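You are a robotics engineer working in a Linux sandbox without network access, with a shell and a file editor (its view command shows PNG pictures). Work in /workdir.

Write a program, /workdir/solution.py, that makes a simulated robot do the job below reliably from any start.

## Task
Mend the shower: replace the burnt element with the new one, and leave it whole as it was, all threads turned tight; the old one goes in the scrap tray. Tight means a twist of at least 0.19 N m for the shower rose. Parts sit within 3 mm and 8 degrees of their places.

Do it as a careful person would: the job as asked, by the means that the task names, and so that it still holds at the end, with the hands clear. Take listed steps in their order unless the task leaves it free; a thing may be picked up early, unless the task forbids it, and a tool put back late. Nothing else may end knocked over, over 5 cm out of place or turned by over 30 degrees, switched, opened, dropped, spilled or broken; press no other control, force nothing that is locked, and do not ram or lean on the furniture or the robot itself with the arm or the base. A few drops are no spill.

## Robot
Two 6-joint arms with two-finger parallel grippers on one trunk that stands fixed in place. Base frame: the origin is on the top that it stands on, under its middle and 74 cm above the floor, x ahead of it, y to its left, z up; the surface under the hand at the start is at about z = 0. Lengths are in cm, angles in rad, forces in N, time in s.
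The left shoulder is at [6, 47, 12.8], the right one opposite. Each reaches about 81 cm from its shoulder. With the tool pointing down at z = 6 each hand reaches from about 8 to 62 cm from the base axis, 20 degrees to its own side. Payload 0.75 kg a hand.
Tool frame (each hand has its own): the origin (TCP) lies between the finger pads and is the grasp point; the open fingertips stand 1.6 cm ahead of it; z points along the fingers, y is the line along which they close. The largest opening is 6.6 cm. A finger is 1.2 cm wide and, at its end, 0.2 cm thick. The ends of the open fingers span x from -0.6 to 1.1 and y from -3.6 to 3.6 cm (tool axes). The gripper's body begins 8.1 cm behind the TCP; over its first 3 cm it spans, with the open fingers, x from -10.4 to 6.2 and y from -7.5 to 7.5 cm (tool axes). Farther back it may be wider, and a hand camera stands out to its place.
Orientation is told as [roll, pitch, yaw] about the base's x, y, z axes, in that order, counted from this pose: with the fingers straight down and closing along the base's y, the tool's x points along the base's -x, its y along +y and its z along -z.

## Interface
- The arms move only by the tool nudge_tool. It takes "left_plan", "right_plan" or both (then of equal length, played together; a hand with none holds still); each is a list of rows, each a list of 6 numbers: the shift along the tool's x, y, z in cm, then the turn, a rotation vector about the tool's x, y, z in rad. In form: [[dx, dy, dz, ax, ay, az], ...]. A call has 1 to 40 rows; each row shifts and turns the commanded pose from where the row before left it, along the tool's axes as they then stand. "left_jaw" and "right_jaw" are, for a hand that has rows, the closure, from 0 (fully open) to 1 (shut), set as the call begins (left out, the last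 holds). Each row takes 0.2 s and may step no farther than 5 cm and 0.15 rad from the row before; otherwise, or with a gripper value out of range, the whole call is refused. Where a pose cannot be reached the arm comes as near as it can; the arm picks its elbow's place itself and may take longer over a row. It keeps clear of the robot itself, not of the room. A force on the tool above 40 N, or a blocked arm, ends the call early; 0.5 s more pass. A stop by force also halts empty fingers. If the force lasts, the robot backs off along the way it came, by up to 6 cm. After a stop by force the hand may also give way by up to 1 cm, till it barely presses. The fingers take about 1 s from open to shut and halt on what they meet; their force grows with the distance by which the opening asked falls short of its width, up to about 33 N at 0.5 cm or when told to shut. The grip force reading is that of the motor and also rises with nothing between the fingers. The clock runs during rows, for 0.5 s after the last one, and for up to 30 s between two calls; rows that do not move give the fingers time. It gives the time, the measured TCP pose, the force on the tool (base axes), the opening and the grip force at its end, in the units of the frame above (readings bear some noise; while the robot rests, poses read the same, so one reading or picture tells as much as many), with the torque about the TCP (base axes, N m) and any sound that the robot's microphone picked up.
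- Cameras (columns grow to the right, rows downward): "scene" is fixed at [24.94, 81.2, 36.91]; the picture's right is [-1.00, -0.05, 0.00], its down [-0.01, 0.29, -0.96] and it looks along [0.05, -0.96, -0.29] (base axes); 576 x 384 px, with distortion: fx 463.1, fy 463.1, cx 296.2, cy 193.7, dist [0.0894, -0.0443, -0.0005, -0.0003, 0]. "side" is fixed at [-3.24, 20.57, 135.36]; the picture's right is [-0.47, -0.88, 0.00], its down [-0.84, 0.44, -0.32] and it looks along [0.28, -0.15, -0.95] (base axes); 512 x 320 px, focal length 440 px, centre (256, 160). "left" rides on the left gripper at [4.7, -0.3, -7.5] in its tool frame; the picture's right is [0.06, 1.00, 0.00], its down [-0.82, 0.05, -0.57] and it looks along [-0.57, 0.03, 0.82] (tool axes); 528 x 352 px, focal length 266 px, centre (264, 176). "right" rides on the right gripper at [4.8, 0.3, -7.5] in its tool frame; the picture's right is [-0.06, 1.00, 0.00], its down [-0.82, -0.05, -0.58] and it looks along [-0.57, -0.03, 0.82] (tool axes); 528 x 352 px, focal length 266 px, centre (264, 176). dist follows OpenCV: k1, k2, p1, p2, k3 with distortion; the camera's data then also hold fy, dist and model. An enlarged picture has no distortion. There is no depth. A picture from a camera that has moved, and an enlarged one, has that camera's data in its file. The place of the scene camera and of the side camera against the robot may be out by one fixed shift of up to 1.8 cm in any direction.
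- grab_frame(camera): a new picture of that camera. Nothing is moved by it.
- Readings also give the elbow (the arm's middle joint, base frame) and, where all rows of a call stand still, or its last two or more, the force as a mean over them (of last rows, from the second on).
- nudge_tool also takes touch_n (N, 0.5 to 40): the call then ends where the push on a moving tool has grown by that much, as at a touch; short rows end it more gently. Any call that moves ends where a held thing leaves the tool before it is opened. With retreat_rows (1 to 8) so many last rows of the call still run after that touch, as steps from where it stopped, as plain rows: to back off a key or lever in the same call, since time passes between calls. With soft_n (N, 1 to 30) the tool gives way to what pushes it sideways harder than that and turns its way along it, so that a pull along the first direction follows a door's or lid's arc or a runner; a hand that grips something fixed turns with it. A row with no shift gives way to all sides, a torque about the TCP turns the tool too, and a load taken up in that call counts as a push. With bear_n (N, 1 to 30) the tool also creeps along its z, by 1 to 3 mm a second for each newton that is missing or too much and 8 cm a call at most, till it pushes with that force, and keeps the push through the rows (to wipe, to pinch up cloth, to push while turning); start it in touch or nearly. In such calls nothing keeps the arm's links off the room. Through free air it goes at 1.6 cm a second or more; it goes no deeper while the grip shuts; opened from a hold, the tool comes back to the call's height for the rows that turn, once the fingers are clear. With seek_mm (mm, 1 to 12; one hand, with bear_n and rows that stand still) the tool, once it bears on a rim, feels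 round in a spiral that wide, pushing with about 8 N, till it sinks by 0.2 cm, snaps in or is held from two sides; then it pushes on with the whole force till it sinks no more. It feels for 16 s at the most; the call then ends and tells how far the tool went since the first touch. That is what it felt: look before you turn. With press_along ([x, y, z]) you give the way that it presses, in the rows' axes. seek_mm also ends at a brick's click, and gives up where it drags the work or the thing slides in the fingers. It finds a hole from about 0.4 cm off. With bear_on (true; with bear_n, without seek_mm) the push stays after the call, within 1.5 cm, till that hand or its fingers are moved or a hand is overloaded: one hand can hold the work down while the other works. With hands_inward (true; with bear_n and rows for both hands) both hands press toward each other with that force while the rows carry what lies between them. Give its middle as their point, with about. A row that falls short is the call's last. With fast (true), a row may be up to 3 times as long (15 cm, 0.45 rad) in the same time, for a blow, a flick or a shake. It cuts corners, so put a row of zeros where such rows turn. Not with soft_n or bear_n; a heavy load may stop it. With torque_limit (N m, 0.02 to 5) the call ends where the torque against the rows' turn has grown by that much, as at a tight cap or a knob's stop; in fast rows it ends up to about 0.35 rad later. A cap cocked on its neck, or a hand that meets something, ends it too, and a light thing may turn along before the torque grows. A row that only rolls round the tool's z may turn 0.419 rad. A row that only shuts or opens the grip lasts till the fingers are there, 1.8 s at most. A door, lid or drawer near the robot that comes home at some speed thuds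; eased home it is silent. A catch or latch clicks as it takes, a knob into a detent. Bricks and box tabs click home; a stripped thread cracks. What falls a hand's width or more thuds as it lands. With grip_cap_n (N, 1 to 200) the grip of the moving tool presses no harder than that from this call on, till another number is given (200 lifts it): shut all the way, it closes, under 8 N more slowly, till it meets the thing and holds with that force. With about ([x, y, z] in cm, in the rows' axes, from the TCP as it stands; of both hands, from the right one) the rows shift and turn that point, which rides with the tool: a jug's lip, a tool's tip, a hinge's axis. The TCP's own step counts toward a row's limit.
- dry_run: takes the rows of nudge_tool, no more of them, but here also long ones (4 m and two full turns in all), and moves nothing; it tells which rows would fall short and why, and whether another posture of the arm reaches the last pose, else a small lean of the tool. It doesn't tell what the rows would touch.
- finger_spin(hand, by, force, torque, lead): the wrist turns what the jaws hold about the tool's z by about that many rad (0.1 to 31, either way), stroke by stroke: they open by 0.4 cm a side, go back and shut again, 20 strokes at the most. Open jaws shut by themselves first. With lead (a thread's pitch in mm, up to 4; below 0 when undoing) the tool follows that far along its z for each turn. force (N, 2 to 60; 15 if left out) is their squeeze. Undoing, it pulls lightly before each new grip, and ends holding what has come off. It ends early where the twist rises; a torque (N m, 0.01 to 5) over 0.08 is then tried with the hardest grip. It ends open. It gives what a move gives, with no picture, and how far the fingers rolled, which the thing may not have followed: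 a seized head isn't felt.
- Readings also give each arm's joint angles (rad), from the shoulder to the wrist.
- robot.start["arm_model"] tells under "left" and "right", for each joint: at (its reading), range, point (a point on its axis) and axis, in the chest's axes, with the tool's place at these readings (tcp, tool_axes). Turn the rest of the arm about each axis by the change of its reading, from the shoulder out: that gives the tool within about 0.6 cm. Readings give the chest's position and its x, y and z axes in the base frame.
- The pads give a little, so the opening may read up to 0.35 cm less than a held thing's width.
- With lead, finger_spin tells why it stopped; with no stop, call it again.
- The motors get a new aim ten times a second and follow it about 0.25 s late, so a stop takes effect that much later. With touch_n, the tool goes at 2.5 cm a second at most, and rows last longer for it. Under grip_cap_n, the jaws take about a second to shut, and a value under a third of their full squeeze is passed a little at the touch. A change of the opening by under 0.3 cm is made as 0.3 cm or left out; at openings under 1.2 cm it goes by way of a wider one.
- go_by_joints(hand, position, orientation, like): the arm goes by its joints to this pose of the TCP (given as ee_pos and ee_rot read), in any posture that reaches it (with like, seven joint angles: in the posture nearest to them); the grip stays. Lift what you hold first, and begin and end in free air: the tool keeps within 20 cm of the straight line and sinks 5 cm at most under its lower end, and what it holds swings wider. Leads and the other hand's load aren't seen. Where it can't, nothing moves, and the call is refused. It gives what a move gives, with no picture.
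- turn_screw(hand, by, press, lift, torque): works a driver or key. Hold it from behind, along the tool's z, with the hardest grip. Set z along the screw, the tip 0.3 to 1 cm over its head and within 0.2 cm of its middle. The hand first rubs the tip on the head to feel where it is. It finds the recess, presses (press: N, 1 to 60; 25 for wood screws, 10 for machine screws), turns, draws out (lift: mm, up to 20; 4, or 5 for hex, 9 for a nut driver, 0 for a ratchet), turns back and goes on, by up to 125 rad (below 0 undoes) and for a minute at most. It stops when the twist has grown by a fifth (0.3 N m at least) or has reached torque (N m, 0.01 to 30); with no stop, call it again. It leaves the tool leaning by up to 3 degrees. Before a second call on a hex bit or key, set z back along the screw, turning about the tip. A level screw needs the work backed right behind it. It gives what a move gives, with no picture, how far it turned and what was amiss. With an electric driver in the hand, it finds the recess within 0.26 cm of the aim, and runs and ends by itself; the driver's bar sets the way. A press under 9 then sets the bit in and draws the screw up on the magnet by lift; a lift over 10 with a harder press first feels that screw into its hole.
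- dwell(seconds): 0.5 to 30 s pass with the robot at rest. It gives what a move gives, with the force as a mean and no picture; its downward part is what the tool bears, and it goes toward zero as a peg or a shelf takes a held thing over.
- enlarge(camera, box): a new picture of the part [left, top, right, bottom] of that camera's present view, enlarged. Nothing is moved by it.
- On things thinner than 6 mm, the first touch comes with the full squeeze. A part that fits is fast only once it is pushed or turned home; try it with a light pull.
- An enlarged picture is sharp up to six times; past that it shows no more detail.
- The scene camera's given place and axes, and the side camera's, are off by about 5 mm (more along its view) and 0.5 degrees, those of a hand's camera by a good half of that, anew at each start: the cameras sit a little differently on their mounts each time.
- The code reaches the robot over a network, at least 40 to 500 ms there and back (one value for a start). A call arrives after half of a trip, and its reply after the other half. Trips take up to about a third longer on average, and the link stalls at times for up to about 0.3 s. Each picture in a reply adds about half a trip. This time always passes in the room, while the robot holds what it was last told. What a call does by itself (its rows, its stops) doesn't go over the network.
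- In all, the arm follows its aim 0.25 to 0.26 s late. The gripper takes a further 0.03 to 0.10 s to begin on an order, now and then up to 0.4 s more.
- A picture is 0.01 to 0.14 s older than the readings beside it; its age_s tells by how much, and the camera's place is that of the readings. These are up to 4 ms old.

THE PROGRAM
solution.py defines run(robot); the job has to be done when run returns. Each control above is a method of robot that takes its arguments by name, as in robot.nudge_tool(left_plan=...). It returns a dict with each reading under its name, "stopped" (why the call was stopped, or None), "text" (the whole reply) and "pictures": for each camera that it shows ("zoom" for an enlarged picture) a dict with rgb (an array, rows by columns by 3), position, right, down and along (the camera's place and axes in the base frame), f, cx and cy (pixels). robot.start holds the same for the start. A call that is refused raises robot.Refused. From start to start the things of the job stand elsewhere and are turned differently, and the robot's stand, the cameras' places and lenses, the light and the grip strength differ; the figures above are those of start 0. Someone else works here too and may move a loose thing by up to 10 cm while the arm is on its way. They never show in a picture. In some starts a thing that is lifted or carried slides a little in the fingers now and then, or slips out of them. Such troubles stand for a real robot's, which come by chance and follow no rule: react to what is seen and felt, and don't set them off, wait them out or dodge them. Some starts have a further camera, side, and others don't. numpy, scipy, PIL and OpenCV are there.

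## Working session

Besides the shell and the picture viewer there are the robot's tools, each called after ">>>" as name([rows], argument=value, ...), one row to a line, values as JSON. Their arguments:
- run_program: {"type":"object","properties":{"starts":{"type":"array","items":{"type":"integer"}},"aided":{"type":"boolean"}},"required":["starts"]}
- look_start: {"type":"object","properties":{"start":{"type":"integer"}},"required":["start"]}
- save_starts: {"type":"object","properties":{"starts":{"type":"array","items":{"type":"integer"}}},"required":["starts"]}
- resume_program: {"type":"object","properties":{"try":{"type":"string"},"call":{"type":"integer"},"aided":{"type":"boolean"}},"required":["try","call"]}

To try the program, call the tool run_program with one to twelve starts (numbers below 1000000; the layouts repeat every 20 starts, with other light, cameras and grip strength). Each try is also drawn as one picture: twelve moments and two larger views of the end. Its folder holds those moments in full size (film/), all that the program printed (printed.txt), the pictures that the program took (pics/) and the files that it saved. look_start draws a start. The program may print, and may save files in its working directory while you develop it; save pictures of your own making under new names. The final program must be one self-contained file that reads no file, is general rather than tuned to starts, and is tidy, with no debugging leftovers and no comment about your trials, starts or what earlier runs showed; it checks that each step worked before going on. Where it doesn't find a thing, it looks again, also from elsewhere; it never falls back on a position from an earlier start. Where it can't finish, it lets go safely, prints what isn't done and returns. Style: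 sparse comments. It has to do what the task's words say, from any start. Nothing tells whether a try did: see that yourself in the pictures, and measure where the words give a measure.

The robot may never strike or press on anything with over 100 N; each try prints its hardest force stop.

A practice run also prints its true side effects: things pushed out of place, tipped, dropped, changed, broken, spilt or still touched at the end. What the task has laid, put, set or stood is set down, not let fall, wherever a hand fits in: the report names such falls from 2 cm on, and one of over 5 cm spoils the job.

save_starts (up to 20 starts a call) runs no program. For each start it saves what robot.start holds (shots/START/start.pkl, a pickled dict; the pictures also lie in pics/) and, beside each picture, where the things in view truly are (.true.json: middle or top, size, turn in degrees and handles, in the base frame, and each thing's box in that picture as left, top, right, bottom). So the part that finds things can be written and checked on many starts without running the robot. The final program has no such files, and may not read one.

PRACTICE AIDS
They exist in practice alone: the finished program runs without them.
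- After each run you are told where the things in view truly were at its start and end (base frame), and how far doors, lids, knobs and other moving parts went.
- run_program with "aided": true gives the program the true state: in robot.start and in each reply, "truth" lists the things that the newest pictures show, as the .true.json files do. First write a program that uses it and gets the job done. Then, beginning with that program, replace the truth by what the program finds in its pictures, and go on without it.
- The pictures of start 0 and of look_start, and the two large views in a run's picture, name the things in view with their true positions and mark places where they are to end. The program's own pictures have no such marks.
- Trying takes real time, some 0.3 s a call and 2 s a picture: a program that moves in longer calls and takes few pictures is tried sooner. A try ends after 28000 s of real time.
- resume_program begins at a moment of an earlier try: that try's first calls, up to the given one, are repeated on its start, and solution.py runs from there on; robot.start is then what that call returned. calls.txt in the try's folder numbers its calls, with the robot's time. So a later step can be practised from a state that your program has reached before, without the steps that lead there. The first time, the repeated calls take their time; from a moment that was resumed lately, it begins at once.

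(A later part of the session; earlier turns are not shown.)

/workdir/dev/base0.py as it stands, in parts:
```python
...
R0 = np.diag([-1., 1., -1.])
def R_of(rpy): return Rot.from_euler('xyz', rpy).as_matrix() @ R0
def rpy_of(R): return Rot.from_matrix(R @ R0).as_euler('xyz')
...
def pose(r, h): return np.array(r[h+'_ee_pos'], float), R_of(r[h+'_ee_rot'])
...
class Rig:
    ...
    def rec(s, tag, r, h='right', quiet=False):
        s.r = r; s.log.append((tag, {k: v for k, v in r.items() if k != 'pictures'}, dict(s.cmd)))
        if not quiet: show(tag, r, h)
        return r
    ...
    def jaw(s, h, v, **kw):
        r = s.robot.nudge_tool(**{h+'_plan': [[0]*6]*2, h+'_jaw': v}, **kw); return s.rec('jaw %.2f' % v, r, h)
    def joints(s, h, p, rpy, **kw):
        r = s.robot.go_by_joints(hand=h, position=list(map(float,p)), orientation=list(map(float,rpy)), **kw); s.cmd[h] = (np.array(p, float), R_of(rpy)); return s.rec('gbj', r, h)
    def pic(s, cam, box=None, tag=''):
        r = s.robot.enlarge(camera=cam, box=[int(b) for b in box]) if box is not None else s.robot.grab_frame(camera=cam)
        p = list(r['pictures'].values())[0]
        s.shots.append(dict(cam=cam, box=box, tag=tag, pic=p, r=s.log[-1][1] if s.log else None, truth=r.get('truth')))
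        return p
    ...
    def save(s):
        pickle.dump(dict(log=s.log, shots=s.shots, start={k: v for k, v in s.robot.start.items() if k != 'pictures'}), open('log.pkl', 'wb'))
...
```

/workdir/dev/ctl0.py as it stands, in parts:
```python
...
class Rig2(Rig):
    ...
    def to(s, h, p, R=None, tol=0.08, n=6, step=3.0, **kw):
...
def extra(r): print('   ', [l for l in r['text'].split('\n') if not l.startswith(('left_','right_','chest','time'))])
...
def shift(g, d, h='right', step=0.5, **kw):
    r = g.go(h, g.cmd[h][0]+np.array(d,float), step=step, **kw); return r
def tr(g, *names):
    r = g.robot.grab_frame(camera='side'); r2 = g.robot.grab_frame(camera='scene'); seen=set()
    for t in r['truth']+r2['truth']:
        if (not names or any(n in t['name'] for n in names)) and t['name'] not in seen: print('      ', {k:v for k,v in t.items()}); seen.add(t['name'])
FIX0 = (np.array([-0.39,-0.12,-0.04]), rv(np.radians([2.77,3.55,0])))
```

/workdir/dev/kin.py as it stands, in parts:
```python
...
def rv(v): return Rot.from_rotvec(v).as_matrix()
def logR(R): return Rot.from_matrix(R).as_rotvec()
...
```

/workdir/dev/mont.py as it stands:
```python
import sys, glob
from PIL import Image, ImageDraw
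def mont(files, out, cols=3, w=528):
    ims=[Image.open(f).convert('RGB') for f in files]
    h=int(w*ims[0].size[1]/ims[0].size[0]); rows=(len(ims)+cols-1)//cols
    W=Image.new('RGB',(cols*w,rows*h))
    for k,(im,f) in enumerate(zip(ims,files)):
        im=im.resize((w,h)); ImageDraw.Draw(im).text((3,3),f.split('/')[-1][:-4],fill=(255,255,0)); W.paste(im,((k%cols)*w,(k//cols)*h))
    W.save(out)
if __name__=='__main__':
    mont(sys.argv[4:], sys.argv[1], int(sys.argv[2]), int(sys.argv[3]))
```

View /workdir/pics/m.png

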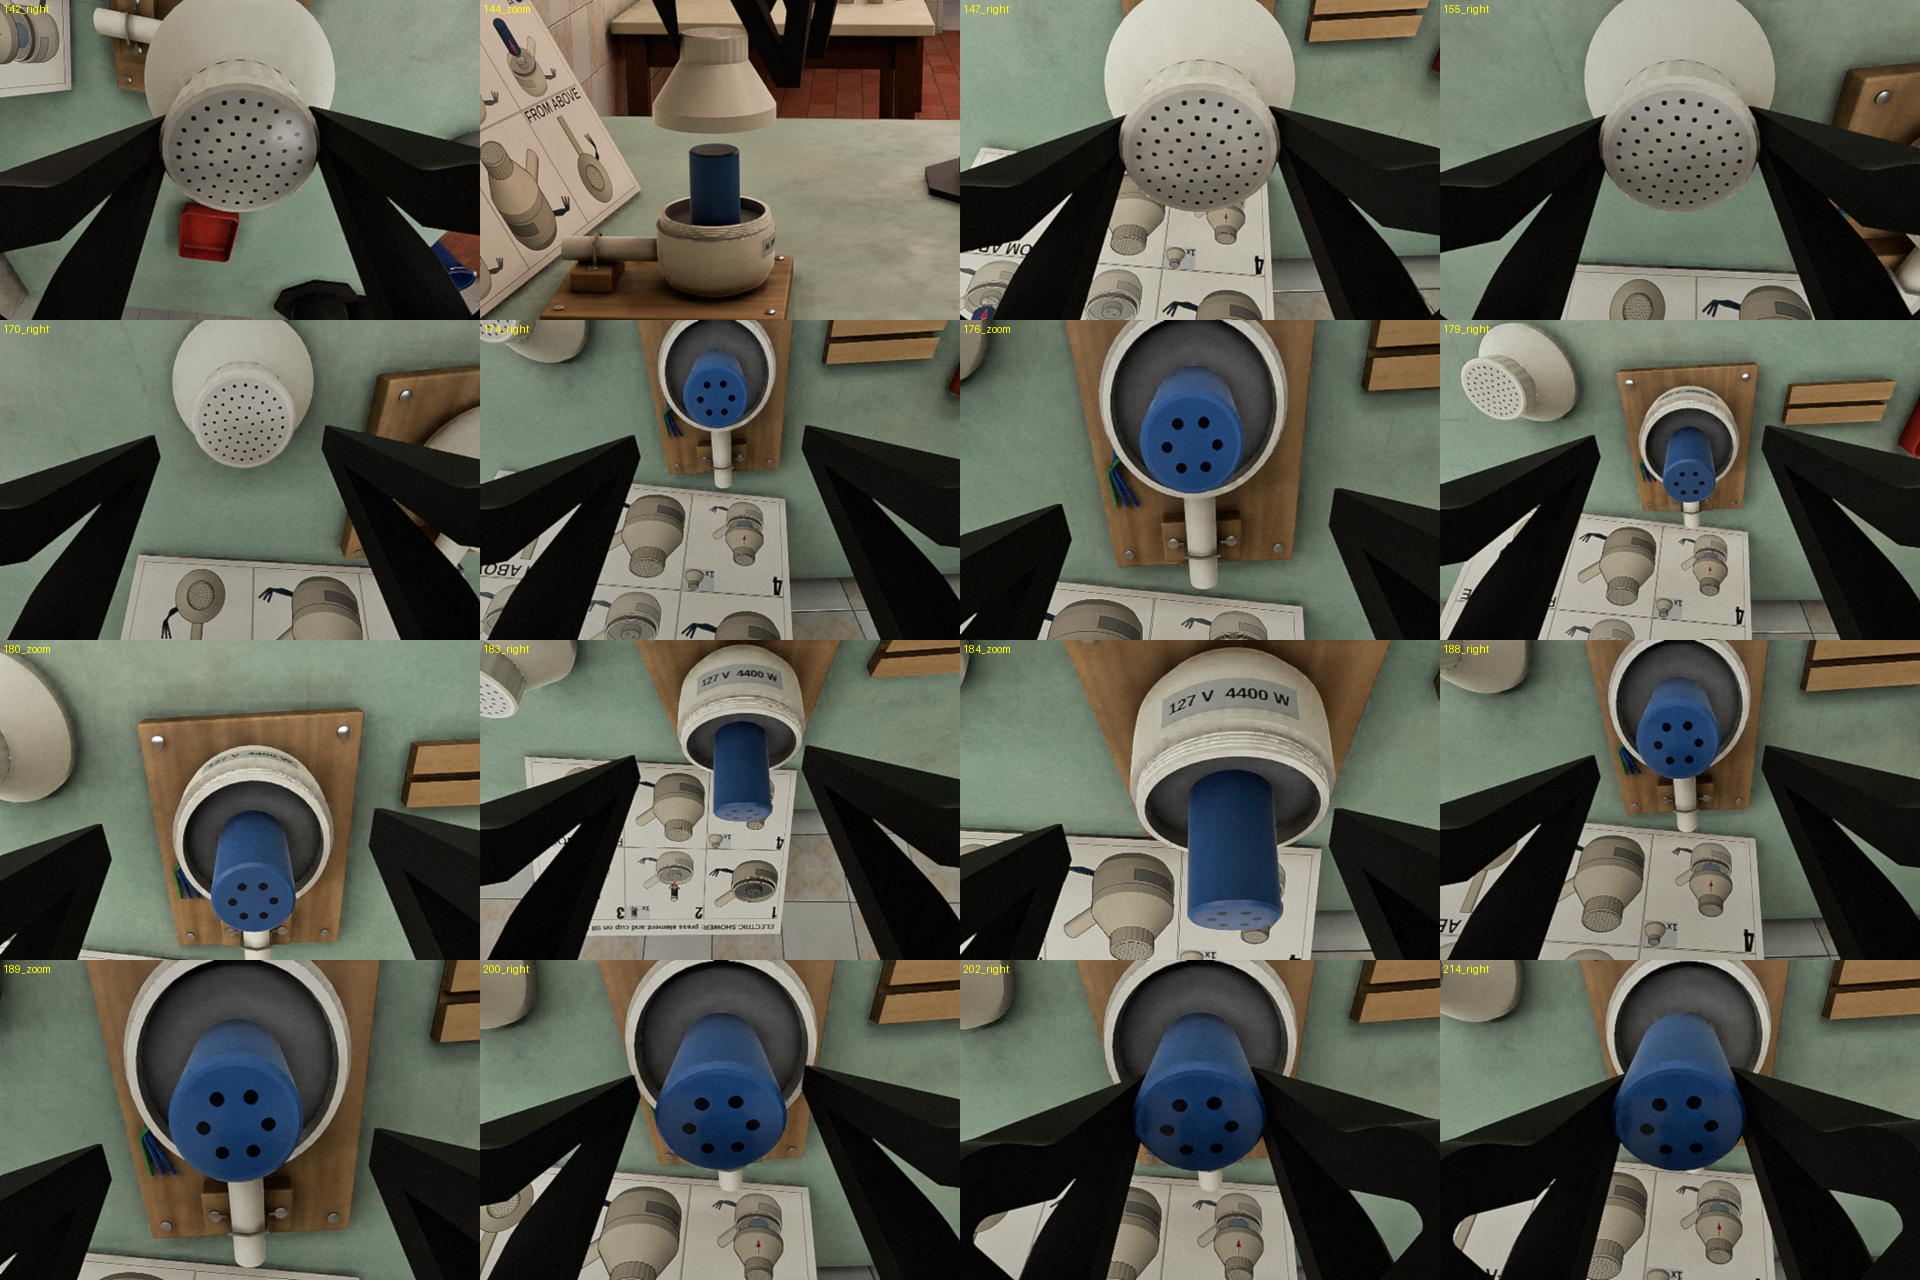

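```bash
cd /workdir; cat dev/base0.py dev/kin.py dev/ctl0.py > solution.py; cat >> solution.py <<'EOF'
def run(robot):
    g = Rig2(robot); S = np.array([36.5,-10,0]); g.fix['right'] = FIX0
    try:
        g.to('right', S+[0,0,21], (0,0,0), n=2); g.pic('right')
        g.to('right', [42,-28,21], (0,0,0), n=1)
        g.to('right', [42,-28,6.5], (0,0,0), n=3)
        for k in range(5): shift(g,[0,0,-0.4])
        g.jaw('right',0); tr(g,'cup')
        g.to('right', [42,-28,20], (0,0,0), n=1)
        for d, rpy in [((-6,0,22),(0,0,0)), ((-7,0,15),(0,-0.7,0)), ((0,0,17),(0,0,0))]:
            g.to('right', S+d, rpy, n=2); g.pic('right', box=[160,0,370,220])
        g.to('right', S+[0,0,16], (0,0,0))
        g.to('right', S+[0,0,13.2], (0,0,0))
        g.jaw('right',1.0); g.pic('right', box=[160,0,370,220])
        for k in range(7):
            r = shift(g,[0,0,0.4]); extra(r)
        tr(g,'burnt')
        g.pic('right', box=[160,0,370,220]); g.pic('scene', box=[235,180,295,230])
        g.to('right', S+[-6,0,20], (0,0,0), n=2);  g.pic('right', box=[160,40,370,220]);  g.pic('scene', box=[235,180,295,230])
        g.to('right', S+[-7,0,16], (0,-0.7,0), n=2);  g.pic('right', box=[160,0,370,220])
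        g.to('right', S+[0,0,17], (0,0,0), n=2)
    finally:
        g.save()
EOF
```

```text
(no output)
```

>>> resume_program(try="011_start0", call=186, aided=true)

```text
start 0: the program ran to its end; ended at 253 s after 58 calls; force stops 0; side effects: shower burnt is still touched; picture: runs/012_start0/film.png
truly, at the start (base frame, cm): new element middle [22.0, -1.0, 1.0], turned 143.0 degrees; shower rose middle [36.5, -10.0, 11.1], turned -90.0 degrees; shower scrap top [36.5, 23.0, 0.4], turned -90.0 degrees; slotted block middle [35.0, 7.0, 0.8], turned -90.0 degrees; scrap tray middle [36.5, 23.0, 1.5], turned -90.0 degrees; shower leaflet middle [62.1, -23.1, 13.3], turned -100.0 degrees
truly, at the end (base frame, cm): new element middle [22.0, -1.0, 1.0], turned 143.0 degrees; heating cup middle [42.6, -27.8, 3.2], turned -91.0 degrees; shower rose middle [30.4, -27.5, 3.6], turned -143.0 degrees; burnt element middle [36.6, -10.0, 14.3], turned -90.0 degrees; shower scrap top [36.5, 23.0, 0.4], turned -90.0 degrees; slotted block middle [35.0, 7.0, 0.8], turned -90.0 degrees; shower leaflet middle [62.1, -23.1, 13.3], turned -100.0 degrees; scrap tray middle [36.5, 23.0, 1.5], turned -90.0 degrees
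3.2], 'size': [4.2, 4.2, 6.4], 'yaw': -91.0, 'tilt': 0, 'foot_top_z': [0.0, 6.4]}
to [ 42. -28.  20.] it 0 err [0.58 0.61 1.74] 0.035 F [-0.8, 0.4, -8.1] 
to [ 30.5 -10.   22. ] it 1 err [-0.22 -0.09 -0.19] 0.008 F [1.6, 2.8, 7.4] 
to [ 29.5 -10.   15. ] it 1 err [0.06 0.04 0.6 ] 0.013 F [3.4, 16.4, -0.4] 
to [ 36.5 -10.   17. ] it 1 err [-0.05 -0.02 -0.07] 0.004 F [-11.5, -16.0, -6.8] 
to [ 36.5 -10.   16. ] it 5 err [0.01 0.06 0.04] 0.005 F [8.2, 9.2, -1.7] 
to [ 36.5 -10.   13.2] it 5 err [-0.03  0.05  0.1 ] 0.005 F [8.3, 9.6, -0.8] 
jaw 1.00 t=235.4 [36.96, -9.9, 13.21] [-0.047, -0.059, 0.005] F [0.8, 2.1, -0.9] T [0.15, -0.2, 0.03] w 1.79 32.7   []
go [36.93 -9.81 13.33] t=236.5 [36.93, -9.94, 13.59] [-0.047, -0.057, 0.005] F [-4.3, -5.0, -8.2] T [0.26, -0.32, 0.0] w 1.79 33.0   []
    ["right joints allow a turn about the tool's z of: [2.094, -3.84]"]
go [36.93 -9.81 13.73] t=237.3 [36.92, -9.97, 13.82] [-0.051, -0.056, 0.005] F [-3.0, -4.1, -7.9] T [0.28, -0.3, 0.0] w 1.79 32.9   []
    ["right joints allow a turn about the tool's z of: [2.094, -3.84]"]
go [36.93 -9.81 14.13] t=238.2 [36.93, -9.94, 14.2] [-0.051, -0.056, 0.005] F [-2.5, -4.2, -9.1] T [0.28, -0.3, 0.0] w 1.79 33.6   []
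    ["right joints allow a turn about the tool's z of: [2.094, -3.84]"]
go [36.93 -9.81 14.53] t=239.1 [36.93, -10.0, 14.41] [-0.055, -0.054, 0.003] F [-1.9, -2.1, -9.2] T [0.24, -0.27, 0.02] w 1.79 33.0   []
    ["right joints allow a turn about the tool's z of: [2.094, -3.84]"]
go [36.93 -9.81 14.93] t=240.0 [36.94, -9.99, 14.84] [-0.055, -0.054, 0.003] F [-0.6, -2.7, -8.3] T [0.32, -0.27, 0.01] w 1.79 32.9   []
    ["right joints allow a turn about the tool's z of: [2.094, -3.84]"]
go [36.93 -9.81 15.33] t=240.8 [36.92, -9.98, 15.1] [-0.055, -0.054, 0.003] F [-0.7, -2.1, -8.7] T [0.28, -0.29, 0.03] w 1.79 33.5   []
    ["right joints allow a turn about the tool's z of: [2.094, -3.84]"]
go [36.93 -9.81 15.73] t=241.7 [36.93, -9.99, 15.58] [-0.056, -0.052, 0.004] F [-2.2, -1.4, -8.6] T [0.27, -0.3, -0.03] w 1.79 32.8   []
    ["right joints allow a turn about the tool's z of: [2.094, -3.84]"]
       {'name': 'burnt element', 'centre': [36.4, -10.1, 12.9], 'size': [2.6, 1.9, 5.4], 'yaw': -90.0, 'tilt': 0, 'foot_top_z': [10.2, 15.7]}
to [ 30.5 -10.   20. ] it 1 err [ 0.06 -0.04 -0.21] 0.009 F [-4.9, -7.6, -2.8] 
to [ 29.5 -10.   16. ] it 1 err [-0.04  0.    0.09] 0.013 F [3.5, 13.6, 0.0] 
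to [ 36.5 -10.   17. ] it 1 err [-0.18 -0.11  0.02] 0.012 F [-12.7, -16.3, -6.8]
```

```bash
cd /workdir; d=$(ls -d runs/* | tail -1); tail -1 $d/calls.txt; python3 dev/mont.py pics/m.png 3 528 $(ls $d/pics/*.png | grep -v -e side -e scene| tail -n 9 )
```

```text
244 252.9 s nudge_tool
```

View /workdir/pics/m.png

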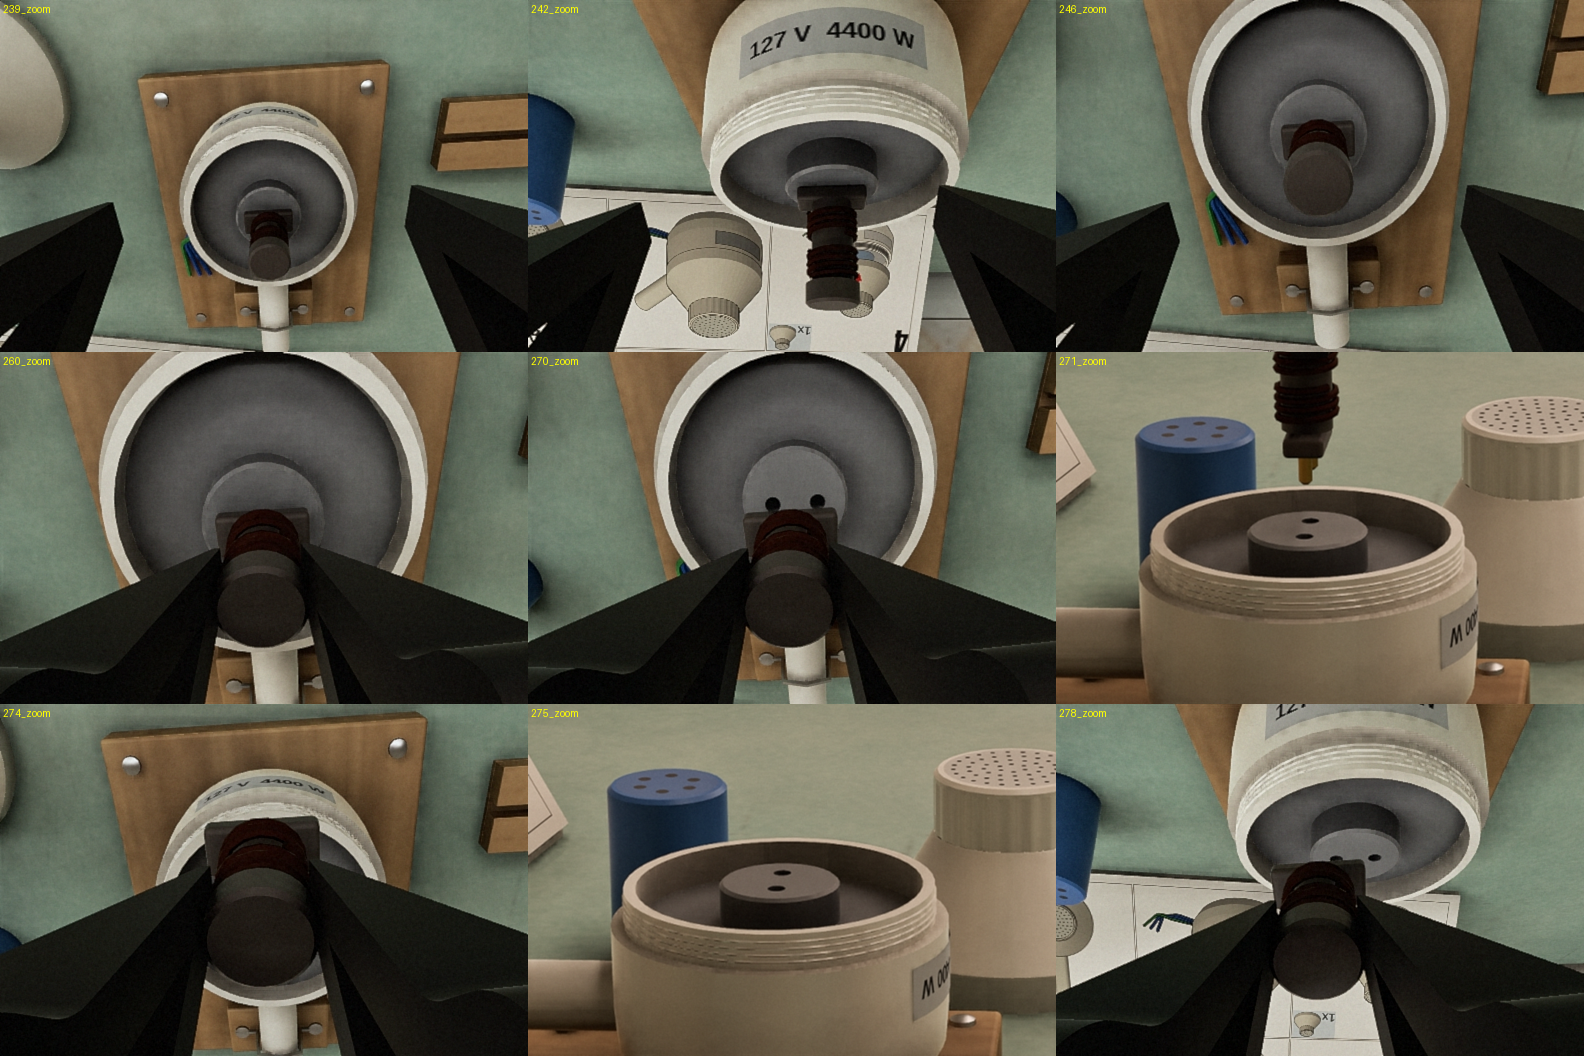

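```bash
cd /workdir; cat dev/base0.py dev/kin.py dev/ctl0.py > solution.py; cat >> solution.py <<'EOF'
def run(robot):
    g = Rig2(robot); P = np.array([36.96,-9.9,13.21]); R = R_of([-0.047,-0.059,0.005])
    try:
        for off, yaw in [((0,0),0), ((0.15,0),0), ((0,0.2),0), ((-0.3,0),0), ((0,0),0.15), ((0,0),0.3)]:
            print('==== ', off, yaw)
            g.to('right', P+[*off,1.4], rv([0,0,yaw])@R)
            z0 = g.cmd['right'][0][2]
            for k in range(11):
                r = shift(g,[0,0,-0.3], quiet=True)
                print('   %.1f'%(g.cmd['right'][0][2]-z0), np.round(pose(r,'right')[0]-P,2), np.round(logR(pose(r,'right')[1]@R.T),3), r['right_contact_force'], r.get('heard',''), r['stopped'] or '')
                if r['stopped']: break
            tr(g,'burnt')
            for k in range(5):
                r = shift(g,[0,0,0.7], quiet=True)
                print('   up', np.round(pose(r,'right')[0]-P,2), r['right_contact_force'], r.get('heard',''), r['stopped'] or '')
    finally:
        g.save()
EOF
```

```text
(no output)
```

>>> resume_program(try="012_start0", call=244, aided=true)

```text
start 0: the program ran to its end; ended at 379 s after 135 calls; force stops 0; side effects: shower burnt is still touched; picture: runs/013_start0/film.png
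truly, at the start (base frame, cm): new element middle [22.0, -1.0, 1.0], turned 143.0 degrees; shower rose middle [36.5, -10.0, 11.1], turned -90.0 degrees; shower scrap top [36.5, 23.0, 0.4], turned -90.0 degrees; slotted block middle [35.0, 7.0, 0.8], turned -90.0 degrees; scrap tray middle [36.5, 23.0, 1.5], turned -90.0 degrees; shower leaflet middle [62.1, -23.1, 13.3], turned -100.0 degrees
truly, at the end (base frame, cm): new element middle [22.0, -1.0, 1.0], turned 143.0 degrees; heating cup middle [42.6, -27.8, 3.2], turned -91.0 degrees; shower rose middle [30.4, -27.5, 3.6], turned -143.0 degrees; burnt element middle [35.8, -10.4, 13.5], turned -66.0 degrees; shower scrap top [36.5, 23.0, 0.4], turned -90.0 degrees; slotted block middle [35.0, 7.0, 0.8], turned -90.0 degrees; shower leaflet middle [62.1, -23.1, 13.3], turned -100.0 degrees; scrap tray middle [36.5, 23.0, 1.5], turned -90.0 degrees
1.72] [-9.2, -11.6, -6.6]  
====  (0, 0) 0.15
to [36.96 -9.9  14.61] it 5 err [-0.06  0.05  0.09] 0.005 F [9.4, 12.2, -0.9] 
   -0.3 [0.09 0.01 1.34] [0.002 0.003 0.15 ] [7.4, 9.0, 0.7]  
   -0.6 [0.16 0.09 1.18] [ 0.007 -0.001  0.15 ] [12.9, 15.7, 3.5]  
   -0.9 [0.1  0.06 0.91] [ 0.007 -0.001  0.15 ] [11.8, 15.6, 3.5]  
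   -1.2 [0.16 0.13 0.85] [ 0.01  -0.005  0.151] [10.7, 13.4, 4.1]  
   -1.5 [0.07 0.05 0.48] [ 0.009 -0.003  0.151] [11.1, 13.9, 5.1]  
   -1.8 [0.05 0.03 0.48] [ 0.013 -0.007  0.151] [12.9, 14.4, 6.9]  
   -2.1 [0.08 0.05 0.48] [ 0.017 -0.01   0.151] [10.5, 12.8, 9.3]  
   -2.4 [0.1  0.06 0.48] [ 0.02  -0.012  0.151] [10.7, 12.2, 11.6]  
   -2.7 [0.16 0.07 0.48] [ 0.024 -0.018  0.15 ] [10.5, 10.7, 12.5]  
   -3.0 [0.21 0.1  0.46] [ 0.028 -0.023  0.151] [9.2, 9.7, 14.2]  
   -3.3 [0.26 0.13 0.42] [ 0.032 -0.03   0.149] [8.8, 9.6, 17.1]  
       {'name': 'burnt element', 'centre': [36.4, -9.9, 11.4], 'size': [2.6, 1.9, 5.4], 'yaw': -75.0, 'tilt': 16, 'foot_top_z': [8.4, 14.3]}
   up [0.16 0.07 0.41] [-7.5, -11.1, -1.6]  
   up [ 0.06 -0.02  0.83] [-11.2, -14.2, -5.9]  
   up [0.09 0.04 1.48] [-10.5, -14.3, -5.8]  
   up [0.   0.05 1.86] [-8.0, -10.8, -6.4]  
   up [-0.05  0.06  2.45] [-7.0, -11.0, -7.6]  
====  (0, 0) 0.3
to [36.96 -9.9  14.61] it 5 err [-0.05  0.05  0.  ] 0.010 F [12.6, 14.1, 1.8] 
   -0.3 [ 0.08 -0.02  1.3 ] [ 0.004 -0.006  0.292] [12.9, 16.2, 4.1]  
   -0.6 [ 0.03 -0.06  0.97] [ 0.003 -0.006  0.293] [12.1, 16.5, 3.7]  
   -0.9 [-0.02 -0.1   0.64] [ 0.005 -0.005  0.292] [13.4, 15.7, 2.1]  
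   -1.2 [ 0.02 -0.06  0.55] [ 0.006 -0.008  0.291] [12.3, 14.2, 3.7]  
   -1.5 [ 0.05 -0.01  0.46] [ 0.009 -0.012  0.292] [11.1, 12.9, 3.3]  
   -1.8 [ 0.   -0.03  0.4 ] [ 0.012 -0.014  0.293] [12.5, 13.8, 9.3]  
   -2.1 [-0.01 -0.05  0.41] [ 0.014 -0.015  0.293] [11.2, 14.4, 8.6]  
   -2.4 [-0.03 -0.07  0.42] [ 0.019 -0.02   0.293] [10.6, 12.8, 10.0]  
   -2.7 [-0.01 -0.09  0.42] [ 0.023 -0.025  0.291] [9.7, 10.6, 13.5]  
   -3.0 [ 0.03 -0.09  0.41] [ 0.028 -0.031  0.291] [9.7, 10.8, 14.2]  
   -3.3 [ 0.06 -0.07  0.41] [ 0.03  -0.037  0.29 ] [8.0, 8.8, 15.8]  
       {'name': 'burnt element', 'centre': [36.2, -10.2, 11.3], 'size': [2.6, 1.9, 5.4], 'yaw': -66.0, 'tilt': 18, 'foot_top_z': [8.4, 14.3]}
   up [-0.16 -0.26  0.39] [-9.3, -13.0, -4.6]  
   up [-0.22 -0.27  0.74] [-8.9, -13.5, -6.0]  
   up [-0.18 -0.22  1.37] [-9.9, -12.9, -6.3]  
   up [-0.2  -0.19  1.95] [-8.1, -12.7, -6.5]  
   up [-0.19 -0.19  2.48] [-8.4, -9.5, -6.1]
```

```bash
cd /workdir; d=$(ls -d runs/* | tail -1); cat $d/printed.txt | cut -c1-130 | head -78
```

```text
====  (0, 0) 0
to [36.96 -9.9  14.61] it 5 err [-0.02  0.05 -0.15] 0.006 F [-9.3, -10.5, -6.0] 
   -0.3 [0.11 0.06 1.53] [ 0.01  -0.002 -0.002] [1.9, 2.9, 2.8]  
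   -0.6 [0.18 0.12 1.42] [ 0.014 -0.006 -0.002] [5.8, 6.5, 5.4]  
   -0.9 [0.14 0.07 1.11] [ 0.012 -0.004 -0.002] [6.1, 7.2, 4.7]  
   -1.2 [0.18 0.1  0.99] [ 0.016 -0.006 -0.002] [4.7, 5.4, 6.4]  
   -1.5 [0.16 0.14 0.86] [ 0.017 -0.007 -0.001] [7.3, 10.5, 13.8]  
   -1.8 [0.19 0.17 0.85] [ 0.021 -0.011 -0.002] [8.7, 11.3, 15.6]  
   -2.1 [0.24 0.2  0.84] [ 0.024 -0.014 -0.003] [7.5, 10.4, 17.5]  
   -2.4 [0.26 0.2  0.83] [ 0.028 -0.017 -0.003] [7.5, 9.8, 18.9]  
   -2.7 [0.31 0.21 0.83] [ 0.033 -0.023 -0.005] [5.7, 8.2, 21.1]  
   -3.0 [0.37 0.2  0.85] [ 0.034 -0.026 -0.008] [6.1, 6.3, 22.5]  
   -3.3 [0.47 0.2  0.81] [ 0.04  -0.033 -0.008] [6.8, 7.3, 25.1]  
       {'name': 'burnt element', 'centre': [37.0, -9.8, 11.4], 'size': [2.6, 1.9, 5.4], 'yaw': -89.0, 'tilt': 3, 'foot_top_z': [8.
   up [0.48 0.2  0.81] [2.5, 2.3, 11.8]  
   up [0.32 0.06 0.79] [-8.1, -11.4, 0.2]  
   up [ 0.14 -0.08  0.64] [-10.1, -12.5, -7.3]  
   up [ 0.09 -0.12  1.16] [-10.3, -13.2, -6.3]  
   up [ 0.17 -0.06  1.84] [-10.4, -12.6, -6.1]  
====  (0.15, 0) 0
to [37.11 -9.9  14.61] it 5 err [-0.05  0.06  0.54] 0.011 F [11.6, 15.4, 3.7] 
   -0.3 [ 0.18 -0.11  0.76] [-0.007  0.007 -0.002] [13.0, 17.0, 5.5]  
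   -0.6 [ 0.16 -0.13  0.75] [-0.002  0.003 -0.   ] [12.2, 15.7, 7.1]  
   -0.9 [ 0.19 -0.05  0.66] [ 0.003  0.002 -0.001] [10.6, 13.9, 7.7]  
   -1.2 [ 0.19 -0.04  0.38] [ 0.007  0.001 -0.003] [8.5, 11.7, 4.9]  
   -1.5 [ 0.16 -0.01  0.12] [ 0.009 -0.001 -0.002] [8.8, 10.4, 4.7]  
   -1.8 [ 0.15 -0.03  0.  ] [ 0.01  -0.002 -0.002] [11.6, 15.0, 9.3]  
   -2.1 [ 0.15 -0.02 -0.01] [ 0.012 -0.004 -0.002] [10.7, 14.1, 10.7]  
   -2.4 [ 0.16  0.   -0.02] [ 0.017 -0.007 -0.004] [9.4, 11.3, 13.4]  
   -2.7 [ 0.16  0.01 -0.03] [ 0.021 -0.009 -0.004] [8.3, 9.5, 15.0]  
   -3.0 [ 0.15  0.   -0.04] [ 0.024 -0.012 -0.003] [7.4, 10.2, 16.5]  
   -3.3 [ 0.13 -0.01 -0.05] [ 0.028 -0.016 -0.003] [5.9, 8.4, 19.0]  
       {'name': 'burnt element', 'centre': [36.6, -10.0, 10.6], 'size': [2.6, 1.9, 5.4], 'yaw': -89.0, 'tilt': 2, 'foot_top_z': [7
   up [ 0.04 -0.01 -0.13] [-12.6, -14.3, -2.2] snap 
   up [ 0.02  0.01 -0.13] [-10.5, -12.9, -8.6]  
   up [-0.02 -0.04  0.24] [-7.4, -10.0, -6.4] pop 
   up [-0.05 -0.08  0.8 ] [-6.6, -9.7, -7.1]  
   up [-0.05 -0.11  1.31] [-6.4, -7.0, -7.5]  
====  (0, 0.2) 0
to [36.96 -9.7  14.61] it 1 err [-0.02 -0.05 -0.04] 0.002 F [-11.4, -15.6, -3.6] 
   -0.3 [0.1  0.38 1.39] [ 0.005 -0.007  0.   ] [-3.6, -5.7, 2.3]  
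   -0.6 [0.2  0.53 1.21] [ 0.009 -0.009  0.003] [3.0, 3.1, 5.0]  
   -0.9 [0.21 0.5  1.03] [ 0.011 -0.011  0.003] [2.8, 2.7, 6.3]  
   -1.2 [0.19 0.53 0.78] [ 0.011 -0.011  0.003] [2.9, 3.4, 9.8]  
   -1.5 [0.21 0.54 0.77] [ 0.012 -0.014  0.001] [8.0, 10.5, 17.8]  
   -1.8 [0.24 0.54 0.77] [ 0.015 -0.016 -0.001] [7.3, 8.3, 19.2]  
   -2.1 [0.24 0.53 0.76] [ 0.021 -0.023  0.001] [6.4, 8.9, 20.7]  
   -2.4 [0.26 0.53 0.76] [ 0.024 -0.025  0.001] [6.1, 8.3, 22.7]  
   -2.7 [0.3  0.53 0.75] [ 0.029 -0.03  -0.001] [5.5, 6.8, 23.4]  
   -3.0 [0.51 0.53 0.7 ] [ 0.036 -0.039 -0.002] [7.9, 8.3, 26.0]  
   -3.3 [0.53 0.52 0.69] [ 0.044 -0.046 -0.001] [8.6, 8.9, 28.3]  
       {'name': 'burnt element', 'centre': [36.9, -9.5, 11.4], 'size': [2.6, 1.9, 5.4], 'yaw': -88.0, 'tilt': 4, 'foot_top_z': [8.
   up [0.55 0.49 0.69] [-7.3, -10.1, 10.4]  
   up [0.53 0.48 0.68] [-6.9, -9.4, 3.8]  
   up [0.35 0.31 0.66] [-9.2, -13.9, -1.9]  
   up [0.17 0.31 0.92] [-10.5, -15.6, -6.8]  
   up [0.13 0.26 1.31] [-9.6, -14.2, -6.9]  
====  (-0.3, 0) 0
to [36.66 -9.9  14.61] it 3 err [-0.04  0.04  0.05] 0.005 F [-6.1, -6.4, -6.6] 
   -0.3 [-0.21  0.    1.36] [0.001 0.003 0.   ] [2.6, 4.2, 2.0]  
   -0.6 [-0.15  0.04  1.24] [0.007 0.001 0.   ] [6.2, 8.0, 5.2]  
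   -0.9 [-0.17  0.06  1.  ] [0.007 0.    0.   ] [6.5, 7.9, 5.5]  
   -1.2 [-0.13  0.09  0.92] [ 0.01  -0.002  0.002] [3.9, 6.7, 5.6]  
   -1.5 [-0.06  0.16  0.79] [ 0.014 -0.005  0.001] [4.3, 5.1, 5.7]  
   -1.8 [-0.08  0.15  0.63] [ 0.014 -0.004  0.001] [9.7, 11.1, 13.8]  
   -2.1 [-0.05  0.15  0.62] [ 0.017 -0.007  0.   ] [7.5, 9.8, 15.7]  
   -2.4 [0.   0.15 0.62] [ 0.023 -0.013 -0.002] [8.4, 9.6, 18.2]  
   -2.7 [0.07 0.17 0.6 ] [ 0.028 -0.018 -0.003] [8.1, 8.2, 19.1]  
   -3.0 [0.11 0.15 0.59] [ 0.035 -0.025 -0.002] [8.3, 10.0, 21.4]  
   -3.3 [0.28 0.16 0.53] [ 0.038 -0.03  -0.006] [8.9, 8.5, 24.3]  
       {'name': 'burnt element', 'centre': [36.5, -9.9, 11.4], 'size': [2.6, 1.9, 5.4], 'yaw': -86.0, 'tilt': 12, 'foot_top_z': [8
   up [ 0.34 -0.01  0.53] [-4.9, -9.5, 4.6]  
   up [ 0.1  -0.04  0.49] [-8.4, -13.9, -2.0]  
   up [-0.17 -0.04  0.75] [-11.3, -15.7, -6.0]  
   up [-0.18 -0.05  1.27] [-11.5, -13.8, -6.4]  
   up [-0.23 -0.1   1.72] [-9.2, -11.6, -6.6]  
====  (0, 0) 0.15
to [36.96 -9.9  14.61] it 5 err [-0.06  0.05  0.09] 0.005 F [9.4, 12.2, -0.9] 
```

```bash
cd /workdir
cat dev/base0.py dev/kin.py dev/ctl0.py > solution.py; cat >> solution.py <<'EOF'
def aim(target, az, el, dist, roll=0):
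    # camera looks at target from azimuth az (direction of view), tool tilt el from vertical
    R = rv([0,0,az]) @ rv([0,-el,0]) @ R0 @ rv([0,0,roll])
    d = np.array([-0.35, 0, 0.94]); p = np.array(target) - R @ (d*dist + [4.8,0,-7.5])
    return p, R
def run(robot):
    g = Rig2(robot); S = np.array([t['centre'] for t in robot.start['truth'] if t['name']=='shower rose'][0]); S[2] = 8
    try:
        g.joints('left', [30, 35, 22], [0,0,0]); g.joints('right', [28, -35, 22], [0,0,0])
        for h in ('left', 'right'):
            for j in (0, 0.4, 0.75):
                g.jaw(h, j); g.pic(h, tag='finger'); g.pic(h, box=[130,90,400,270], tag='finger')
            g.jaw(h, 0)
        for h, views in (('right', [(0,0,28,0),(0,0,22,0),(0,0,25,1.3),(0,0,25,-1.5),(0,0,25,2.8),(0,-0.3,30,0),(0,0.5,26,0),(0,0.9,24,0),(0.9,0.5,28,0),(0.9,0.2,34,0),(0.9,0.9,30,0),(1.6,0.4,30,0),(-0.6,0.4,28,0),(0.9,0.3,28,2.0)]),
                         ('left', [(-1.1,0.5,30,0),(-1.1,0.9,26,0),(-1.1,0.6,40,0),(-0.6,0.6,34,0),(-1.5,0.6,34,0),(-1.1,0.3,36,0),(-1.1,0.6,32,1.5),(-1.1,0.6,32,-1.5)])):
            for v in views:
                p, R = aim(S, *v)
                try: r = robot.go_by_joints(hand=h, position=p.tolist(), orientation=rpy_of(R).tolist())
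                except robot.Refused as e: print('refused', v, p, e); continue
                g.cmd[h] = (p, R); g.rec('v', r, h, quiet=True); g.rec('d', robot.dwell(seconds=0.5), h, quiet=True)
                g.pic(h, box=[114,0,414,200], tag='view')
            g.joints(h, [28, -35, 26] if h == 'right' else [28,35,26], [0,0,0])
    finally:
        g.save()
EOF
```

```text
(no output)
```

>>> run_program(starts=[0,1,3], aided=true)

```text
start 0: the program ran to its end; ended at 96 s after 88 calls; force stops 0; side effects: none; picture: runs/014_start0/film.png
truly, at the start (base frame, cm): new element middle [22.0, -1.0, 1.0], turned 143.0 degrees; shower rose middle [36.5, -10.0, 11.1], turned -90.0 degrees; shower scrap top [36.5, 23.0, 0.4], turned -90.0 degrees; slotted block middle [35.0, 7.0, 0.8], turned -90.0 degrees; scrap tray middle [36.5, 23.0, 1.5], turned -90.0 degrees; shower leaflet middle [62.1, -23.1, 13.3], turned -100.0 degrees
truly, at the end (base frame, cm): new element middle [22.0, -1.0, 1.0], turned 143.0 degrees; shower rose middle [36.5, -10.0, 11.1], turned -90.0 degrees; shower scrap top [36.5, 23.0, 0.4], turned -90.0 degrees; scrap tray middle [36.5, 23.0, 1.5], turned -90.0 degrees; slotted block middle [35.0, 7.0, 0.8], turned -90.0 degrees; shower leaflet middle [62.1, -23.1, 13.3], turned -100.0 degrees
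gbj t=2.1 [30.22, 34.89, 21.36] [0.014, 0.028, 0.0] F [11.9, -7.3, 5.7] T [0.31, 0.33, 0.04] w 6.59 0.1   []
gbj t=3.8 [28.1, -34.84, 21.53] [-0.01, 0.019, 0.0] F [9.1, 6.4, 5.5] T [-0.1, 0.37, -0.05] w 6.59 0.0   []
jaw 0.00 t=4.9 [30.16, 34.94, 21.3] [0.014, 0.028, 0.0] F [9.8, -5.4, 5.4] T [0.27, 0.24, 0.05] w 6.59 0.0   []
jaw 0.40 t=6.8 [30.16, 34.97, 21.32] [0.012, 0.026, 0.0] F [13.0, -6.6, 6.0] T [0.25, 0.33, 0.02] w 4.0 0.0   []
jaw 0.75 t=8.8 [30.17, 34.97, 21.3] [0.012, 0.025, 0.0] F [10.3, -4.8, 3.9] T [0.28, 0.29, 0.02] w 1.69 0.1   []
jaw 0.00 t=10.9 [30.15, 34.94, 21.29] [0.014, 0.023, 0.0] F [11.0, -5.8, 4.5] T [0.28, 0.26, 0.02] w 6.59 0.0   []
jaw 0.00 t=12.0 [28.03, -34.95, 21.44] [-0.012, 0.019, -0.002] F [6.3, 3.4, 2.2] T [-0.08, 0.24, 0.0] w 6.59 0.1   []
jaw 0.40 t=13.9 [28.02, -34.95, 21.44] [-0.012, 0.019, -0.002] F [3.0, 2.1, 0.1] T [-0.01, 0.02, 0.03] w 4.0 0.0   []
jaw 0.75 t=15.9 [28.02, -34.96, 21.44] [-0.012, 0.019, -0.002] F [3.5, 2.9, 0.5] T [-0.01, 0.02, -0.01] w 1.6 0.1   []
jaw 0.00 t=18.0 [28.01, -34.96, 21.44] [-0.012, 0.019, -0.002] F [5.1, 1.4, 1.3] T [-0.02, -0.04, -0.03] w 6.59 0.1   []
refused (0, -0.3, 30, 0) [ 37.172 -10.     29.46 ] it found no way there; nothing moved
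gbj t=66.6 [28.33, -34.73, 25.53] [-0.009, 0.01, -0.005] F [8.7, 6.3, 4.9] T [0.1, -0.37, -0.05] w 6.59 0.2   []
gbj t=95.5 [28.45, 34.7, 25.41] [0.014, 0.012, 0.002] F [11.8, -7.6, 5.7] T [-0.06, -0.38, 0.02] w 6.59 0.1   []

start 1: the program ran to its end; ended at 112 s after 90 calls; force stops 0; side effects: none; picture: runs/014_start1/film.png
truly, at the start (base frame, cm): new element middle [33.7, 2.2, 1.0], turned -113.0 degrees; shower rose middle [26.5, -10.0, 11.1], turned -90.0 degrees; shower scrap top [26.5, 23.0, 0.4], turned -90.0 degrees; slotted block middle [25.0, 7.0, 0.8], turned -90.0 degrees; scrap tray middle [26.5, 23.0, 1.5], turned -90.0 degrees; shower leaflet middle [53.6, -1.3, 13.3], turned -81.0 degrees
truly, at the end (base frame, cm): new element middle [33.7, 2.2, 1.0], turned -113.0 degrees; shower rose middle [26.5, -10.0, 11.1], turned -90.0 degrees; shower scrap top [26.5, 23.0, 0.4], turned -90.0 degrees; scrap tray middle [26.5, 23.0, 1.5], turned -90.0 degrees; slotted block middle [25.0, 7.0, 0.8], turned -90.0 degrees; shower leaflet middle [53.6, -1.3, 13.3], turned -81.0 degrees
gbj t=2.1 [30.1, 34.76, 21.45] [0.011, 0.024, 0.003] F [11.3, -6.9, 5.2] T [0.09, 0.39, 0.03] w 6.59 0.1   []
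gbj t=4.0 [28.08, -34.78, 21.47] [-0.009, 0.021, 0.004] F [12.2, 6.7, 6.5] T [-0.1, 0.37, 0.01] w 6.59 0.1   []
jaw 0.00 t=5.2 [30.08, 34.8, 21.34] [0.011, 0.024, 0.003] F [8.0, -6.2, 3.8] T [0.08, 0.29, 0.05] w 6.59 0.0   []
jaw 0.40 t=7.7 [30.08, 34.82, 21.32] [0.011, 0.024, 0.005] F [8.2, -4.3, 3.7] T [0.04, 0.32, 0.0] w 3.99 0.0   []
jaw 0.75 t=10.2 [30.07, 34.84, 21.31] [0.01, 0.023, -0.002] F [6.4, -4.3, 0.7] T [-0.06, 0.18, 0.0] w 1.6 0.0   []
jaw 0.00 t=12.9 [30.07, 34.86, 21.34] [0.012, 0.023, -0.002] F [7.1, -4.3, 1.2] T [-0.04, 0.17, -0.03] w 6.57 0.1   []
jaw 0.00 t=14.1 [28.03, -34.9, 21.43] [-0.009, 0.019, 0.002] F [3.9, 2.8, -0.9] T [0.18, -0.18, -0.03] w 6.59 0.1   []
jaw 0.40 t=16.5 [28.02, -34.91, 21.45] [-0.009, 0.019, 0.002] F [2.7, 2.3, -1.8] T [0.24, -0.21, -0.02] w 3.99 0.1   []
jaw 0.75 t=19.0 [28.03, -34.93, 21.45] [-0.009, 0.019, 0.002] F [3.5, 3.4, -2.2] T [0.17, -0.23, -0.02] w 1.7 0.0   []
jaw 0.00 t=21.5 [28.02, -34.94, 21.45] [-0.009, 0.019, 0.002] F [4.4, 3.9, 2.3] T [0.07, 0.03, -0.06] w 6.59 0.1   []
gbj t=78.8 [28.35, -34.72, 25.47] [-0.01, 0.017, -0.005] F [11.4, 6.9, 4.9] T [0.11, -0.39, -0.01] w 6.59 0.3   []
gbj t=111.8 [28.38, 34.69, 25.43] [0.014, 0.012, -0.002] F [9.9, -6.9, 5.6] T [-0.09, -0.36, 0.05] w 6.57 0.0   []

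start 3: the program ran to its end; ended at 97 s after 82 calls; force stops 0; side effects: none; picture: runs/014_start3/film.png
truly, at the start (base frame, cm): new element middle [19.6, 2.2, 1.0], turned -38.0 degrees; shower rose middle [36.5, -5.0, 11.1], turned -90.0 degrees; shower scrap top [36.5, 28.0, 0.4], turned -90.0 degrees; slotted block middle [35.0, 12.0, 0.8], turned -90.0 degrees; scrap tray middle [36.5, 28.0, 1.5], turned -90.0 degrees; shower leaflet middle [64.4, 1.3, 13.3], turned -99.0 degrees
truly, at the end (base frame, cm): new element middle [19.6, 2.2, 1.0], turned -38.0 degrees; shower rose middle [36.5, -5.0, 11.1], turned -90.0 degrees; shower scrap top [36.5, 28.0, 0.4], turned -90.0 degrees; scrap tray middle [36.5, 28.0, 1.5], turned -90.0 degrees; slotted block middle [35.0, 12.0, 0.8], turned -90.0 degrees
gbj t=2.0 [30.18, 34.86, 21.43] [0.012, 0.018, -0.002] F [10.6, -6.7, 6.2] T [0.25, 0.27, -0.01] w 6.6 0.0   []
gbj t=4.3 [28.11, -34.86, 21.47] [-0.007, 0.019, 0.002] F [10.9, 7.3, 5.7] T [-0.16, 0.39, 0.0] w 6.6 0.0   []
jaw 0.00 t=5.5 [30.11, 34.94, 21.41] [0.012, 0.018, 0.0] F [4.4, -3.4, 0.7] T [-0.15, -0.18, -0.02] w 6.6 0.0   []
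jaw 0.40 t=8.0 [30.1, 34.96, 21.42] [0.012, 0.018, 0.0] F [4.6, -2.2, -0.9] T [-0.14, -0.15, -0.04] w 4.0 0.0   []
jaw 0.75 t=10.4 [30.09, 34.97, 21.42] [0.012, 0.019, 0.0] F [4.9, -2.9, 0.6] T [-0.11, -0.15, 0.03] w 1.6 0.1   []
jaw 0.00 t=13.0 [30.08, 34.98, 21.43] [0.012, 0.017, 0.0] F [2.7, -1.1, -1.6] T [-0.12, -0.14, 0.0] w 6.6 0.0   []
jaw 0.00 t=14.2 [28.04, -34.95, 21.46] [-0.011, 0.018, 0.003] F [4.9, 1.4, -0.8] T [0.09, -0.06, 0.01] w 6.6 0.0   []
jaw 0.40 t=16.6 [28.01, -34.92, 21.47] [-0.009, 0.018, 0.003] F [1.1, 1.8, -0.6] T [-0.01, -0.16, -0.02] w 4.0 0.0   []
jaw 0.75 t=19.3 [28.04, -34.97, 21.48] [-0.007, 0.017, 0.001] F [1.8, 1.2, -1.6] T [-0.03, -0.2, -0.04] w 1.7 0.0   []
jaw 0.00 t=21.9 [28.02, -34.96, 21.5] [-0.007, 0.017, 0.0] F [1.4, 2.3, -1.4] T [-0.03, -0.19, -0.04] w 6.55 0.0   []
refused (0, 0, 25, 1.3) [35.443 -1.194 24.   ] it found no way there; nothing moved
refused (0, 0, 25, 2.8) [40.222 -3.677 24.   ] it found no way there; nothing moved
refused (0, -0.3, 30, 0) [37.172 -5.    29.46 ] it found no way there; nothing moved
refused (-0.6, 0.4, 28, 0) [26.65   1.739 23.387] it found no way there; nothing moved
gbj t=64.5 [28.35, -34.74, 25.42] [-0.009, 0.014, -0.002] F [9.9, 6.4, 5.8] T [0.04, -0.27, -0.05] w 6.55 0.0   []
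gbj t=97.2 [28.35, 34.7, 25.48] [0.013, 0.011, 0.003] F [10.1, -6.4, 5.5] T [-0.1, -0.38, 0.03] w 6.6 0.1   []
```

```bash
cd /workdir; d=$(ls -d runs/*start1 | tail -1); echo $d; python3 dev/mont.py pics/m.png 6 320 $(ls $d/pics/*.png | grep -v -e side -e scene| tail -n +9 )
```

```text
runs/014_start1
```

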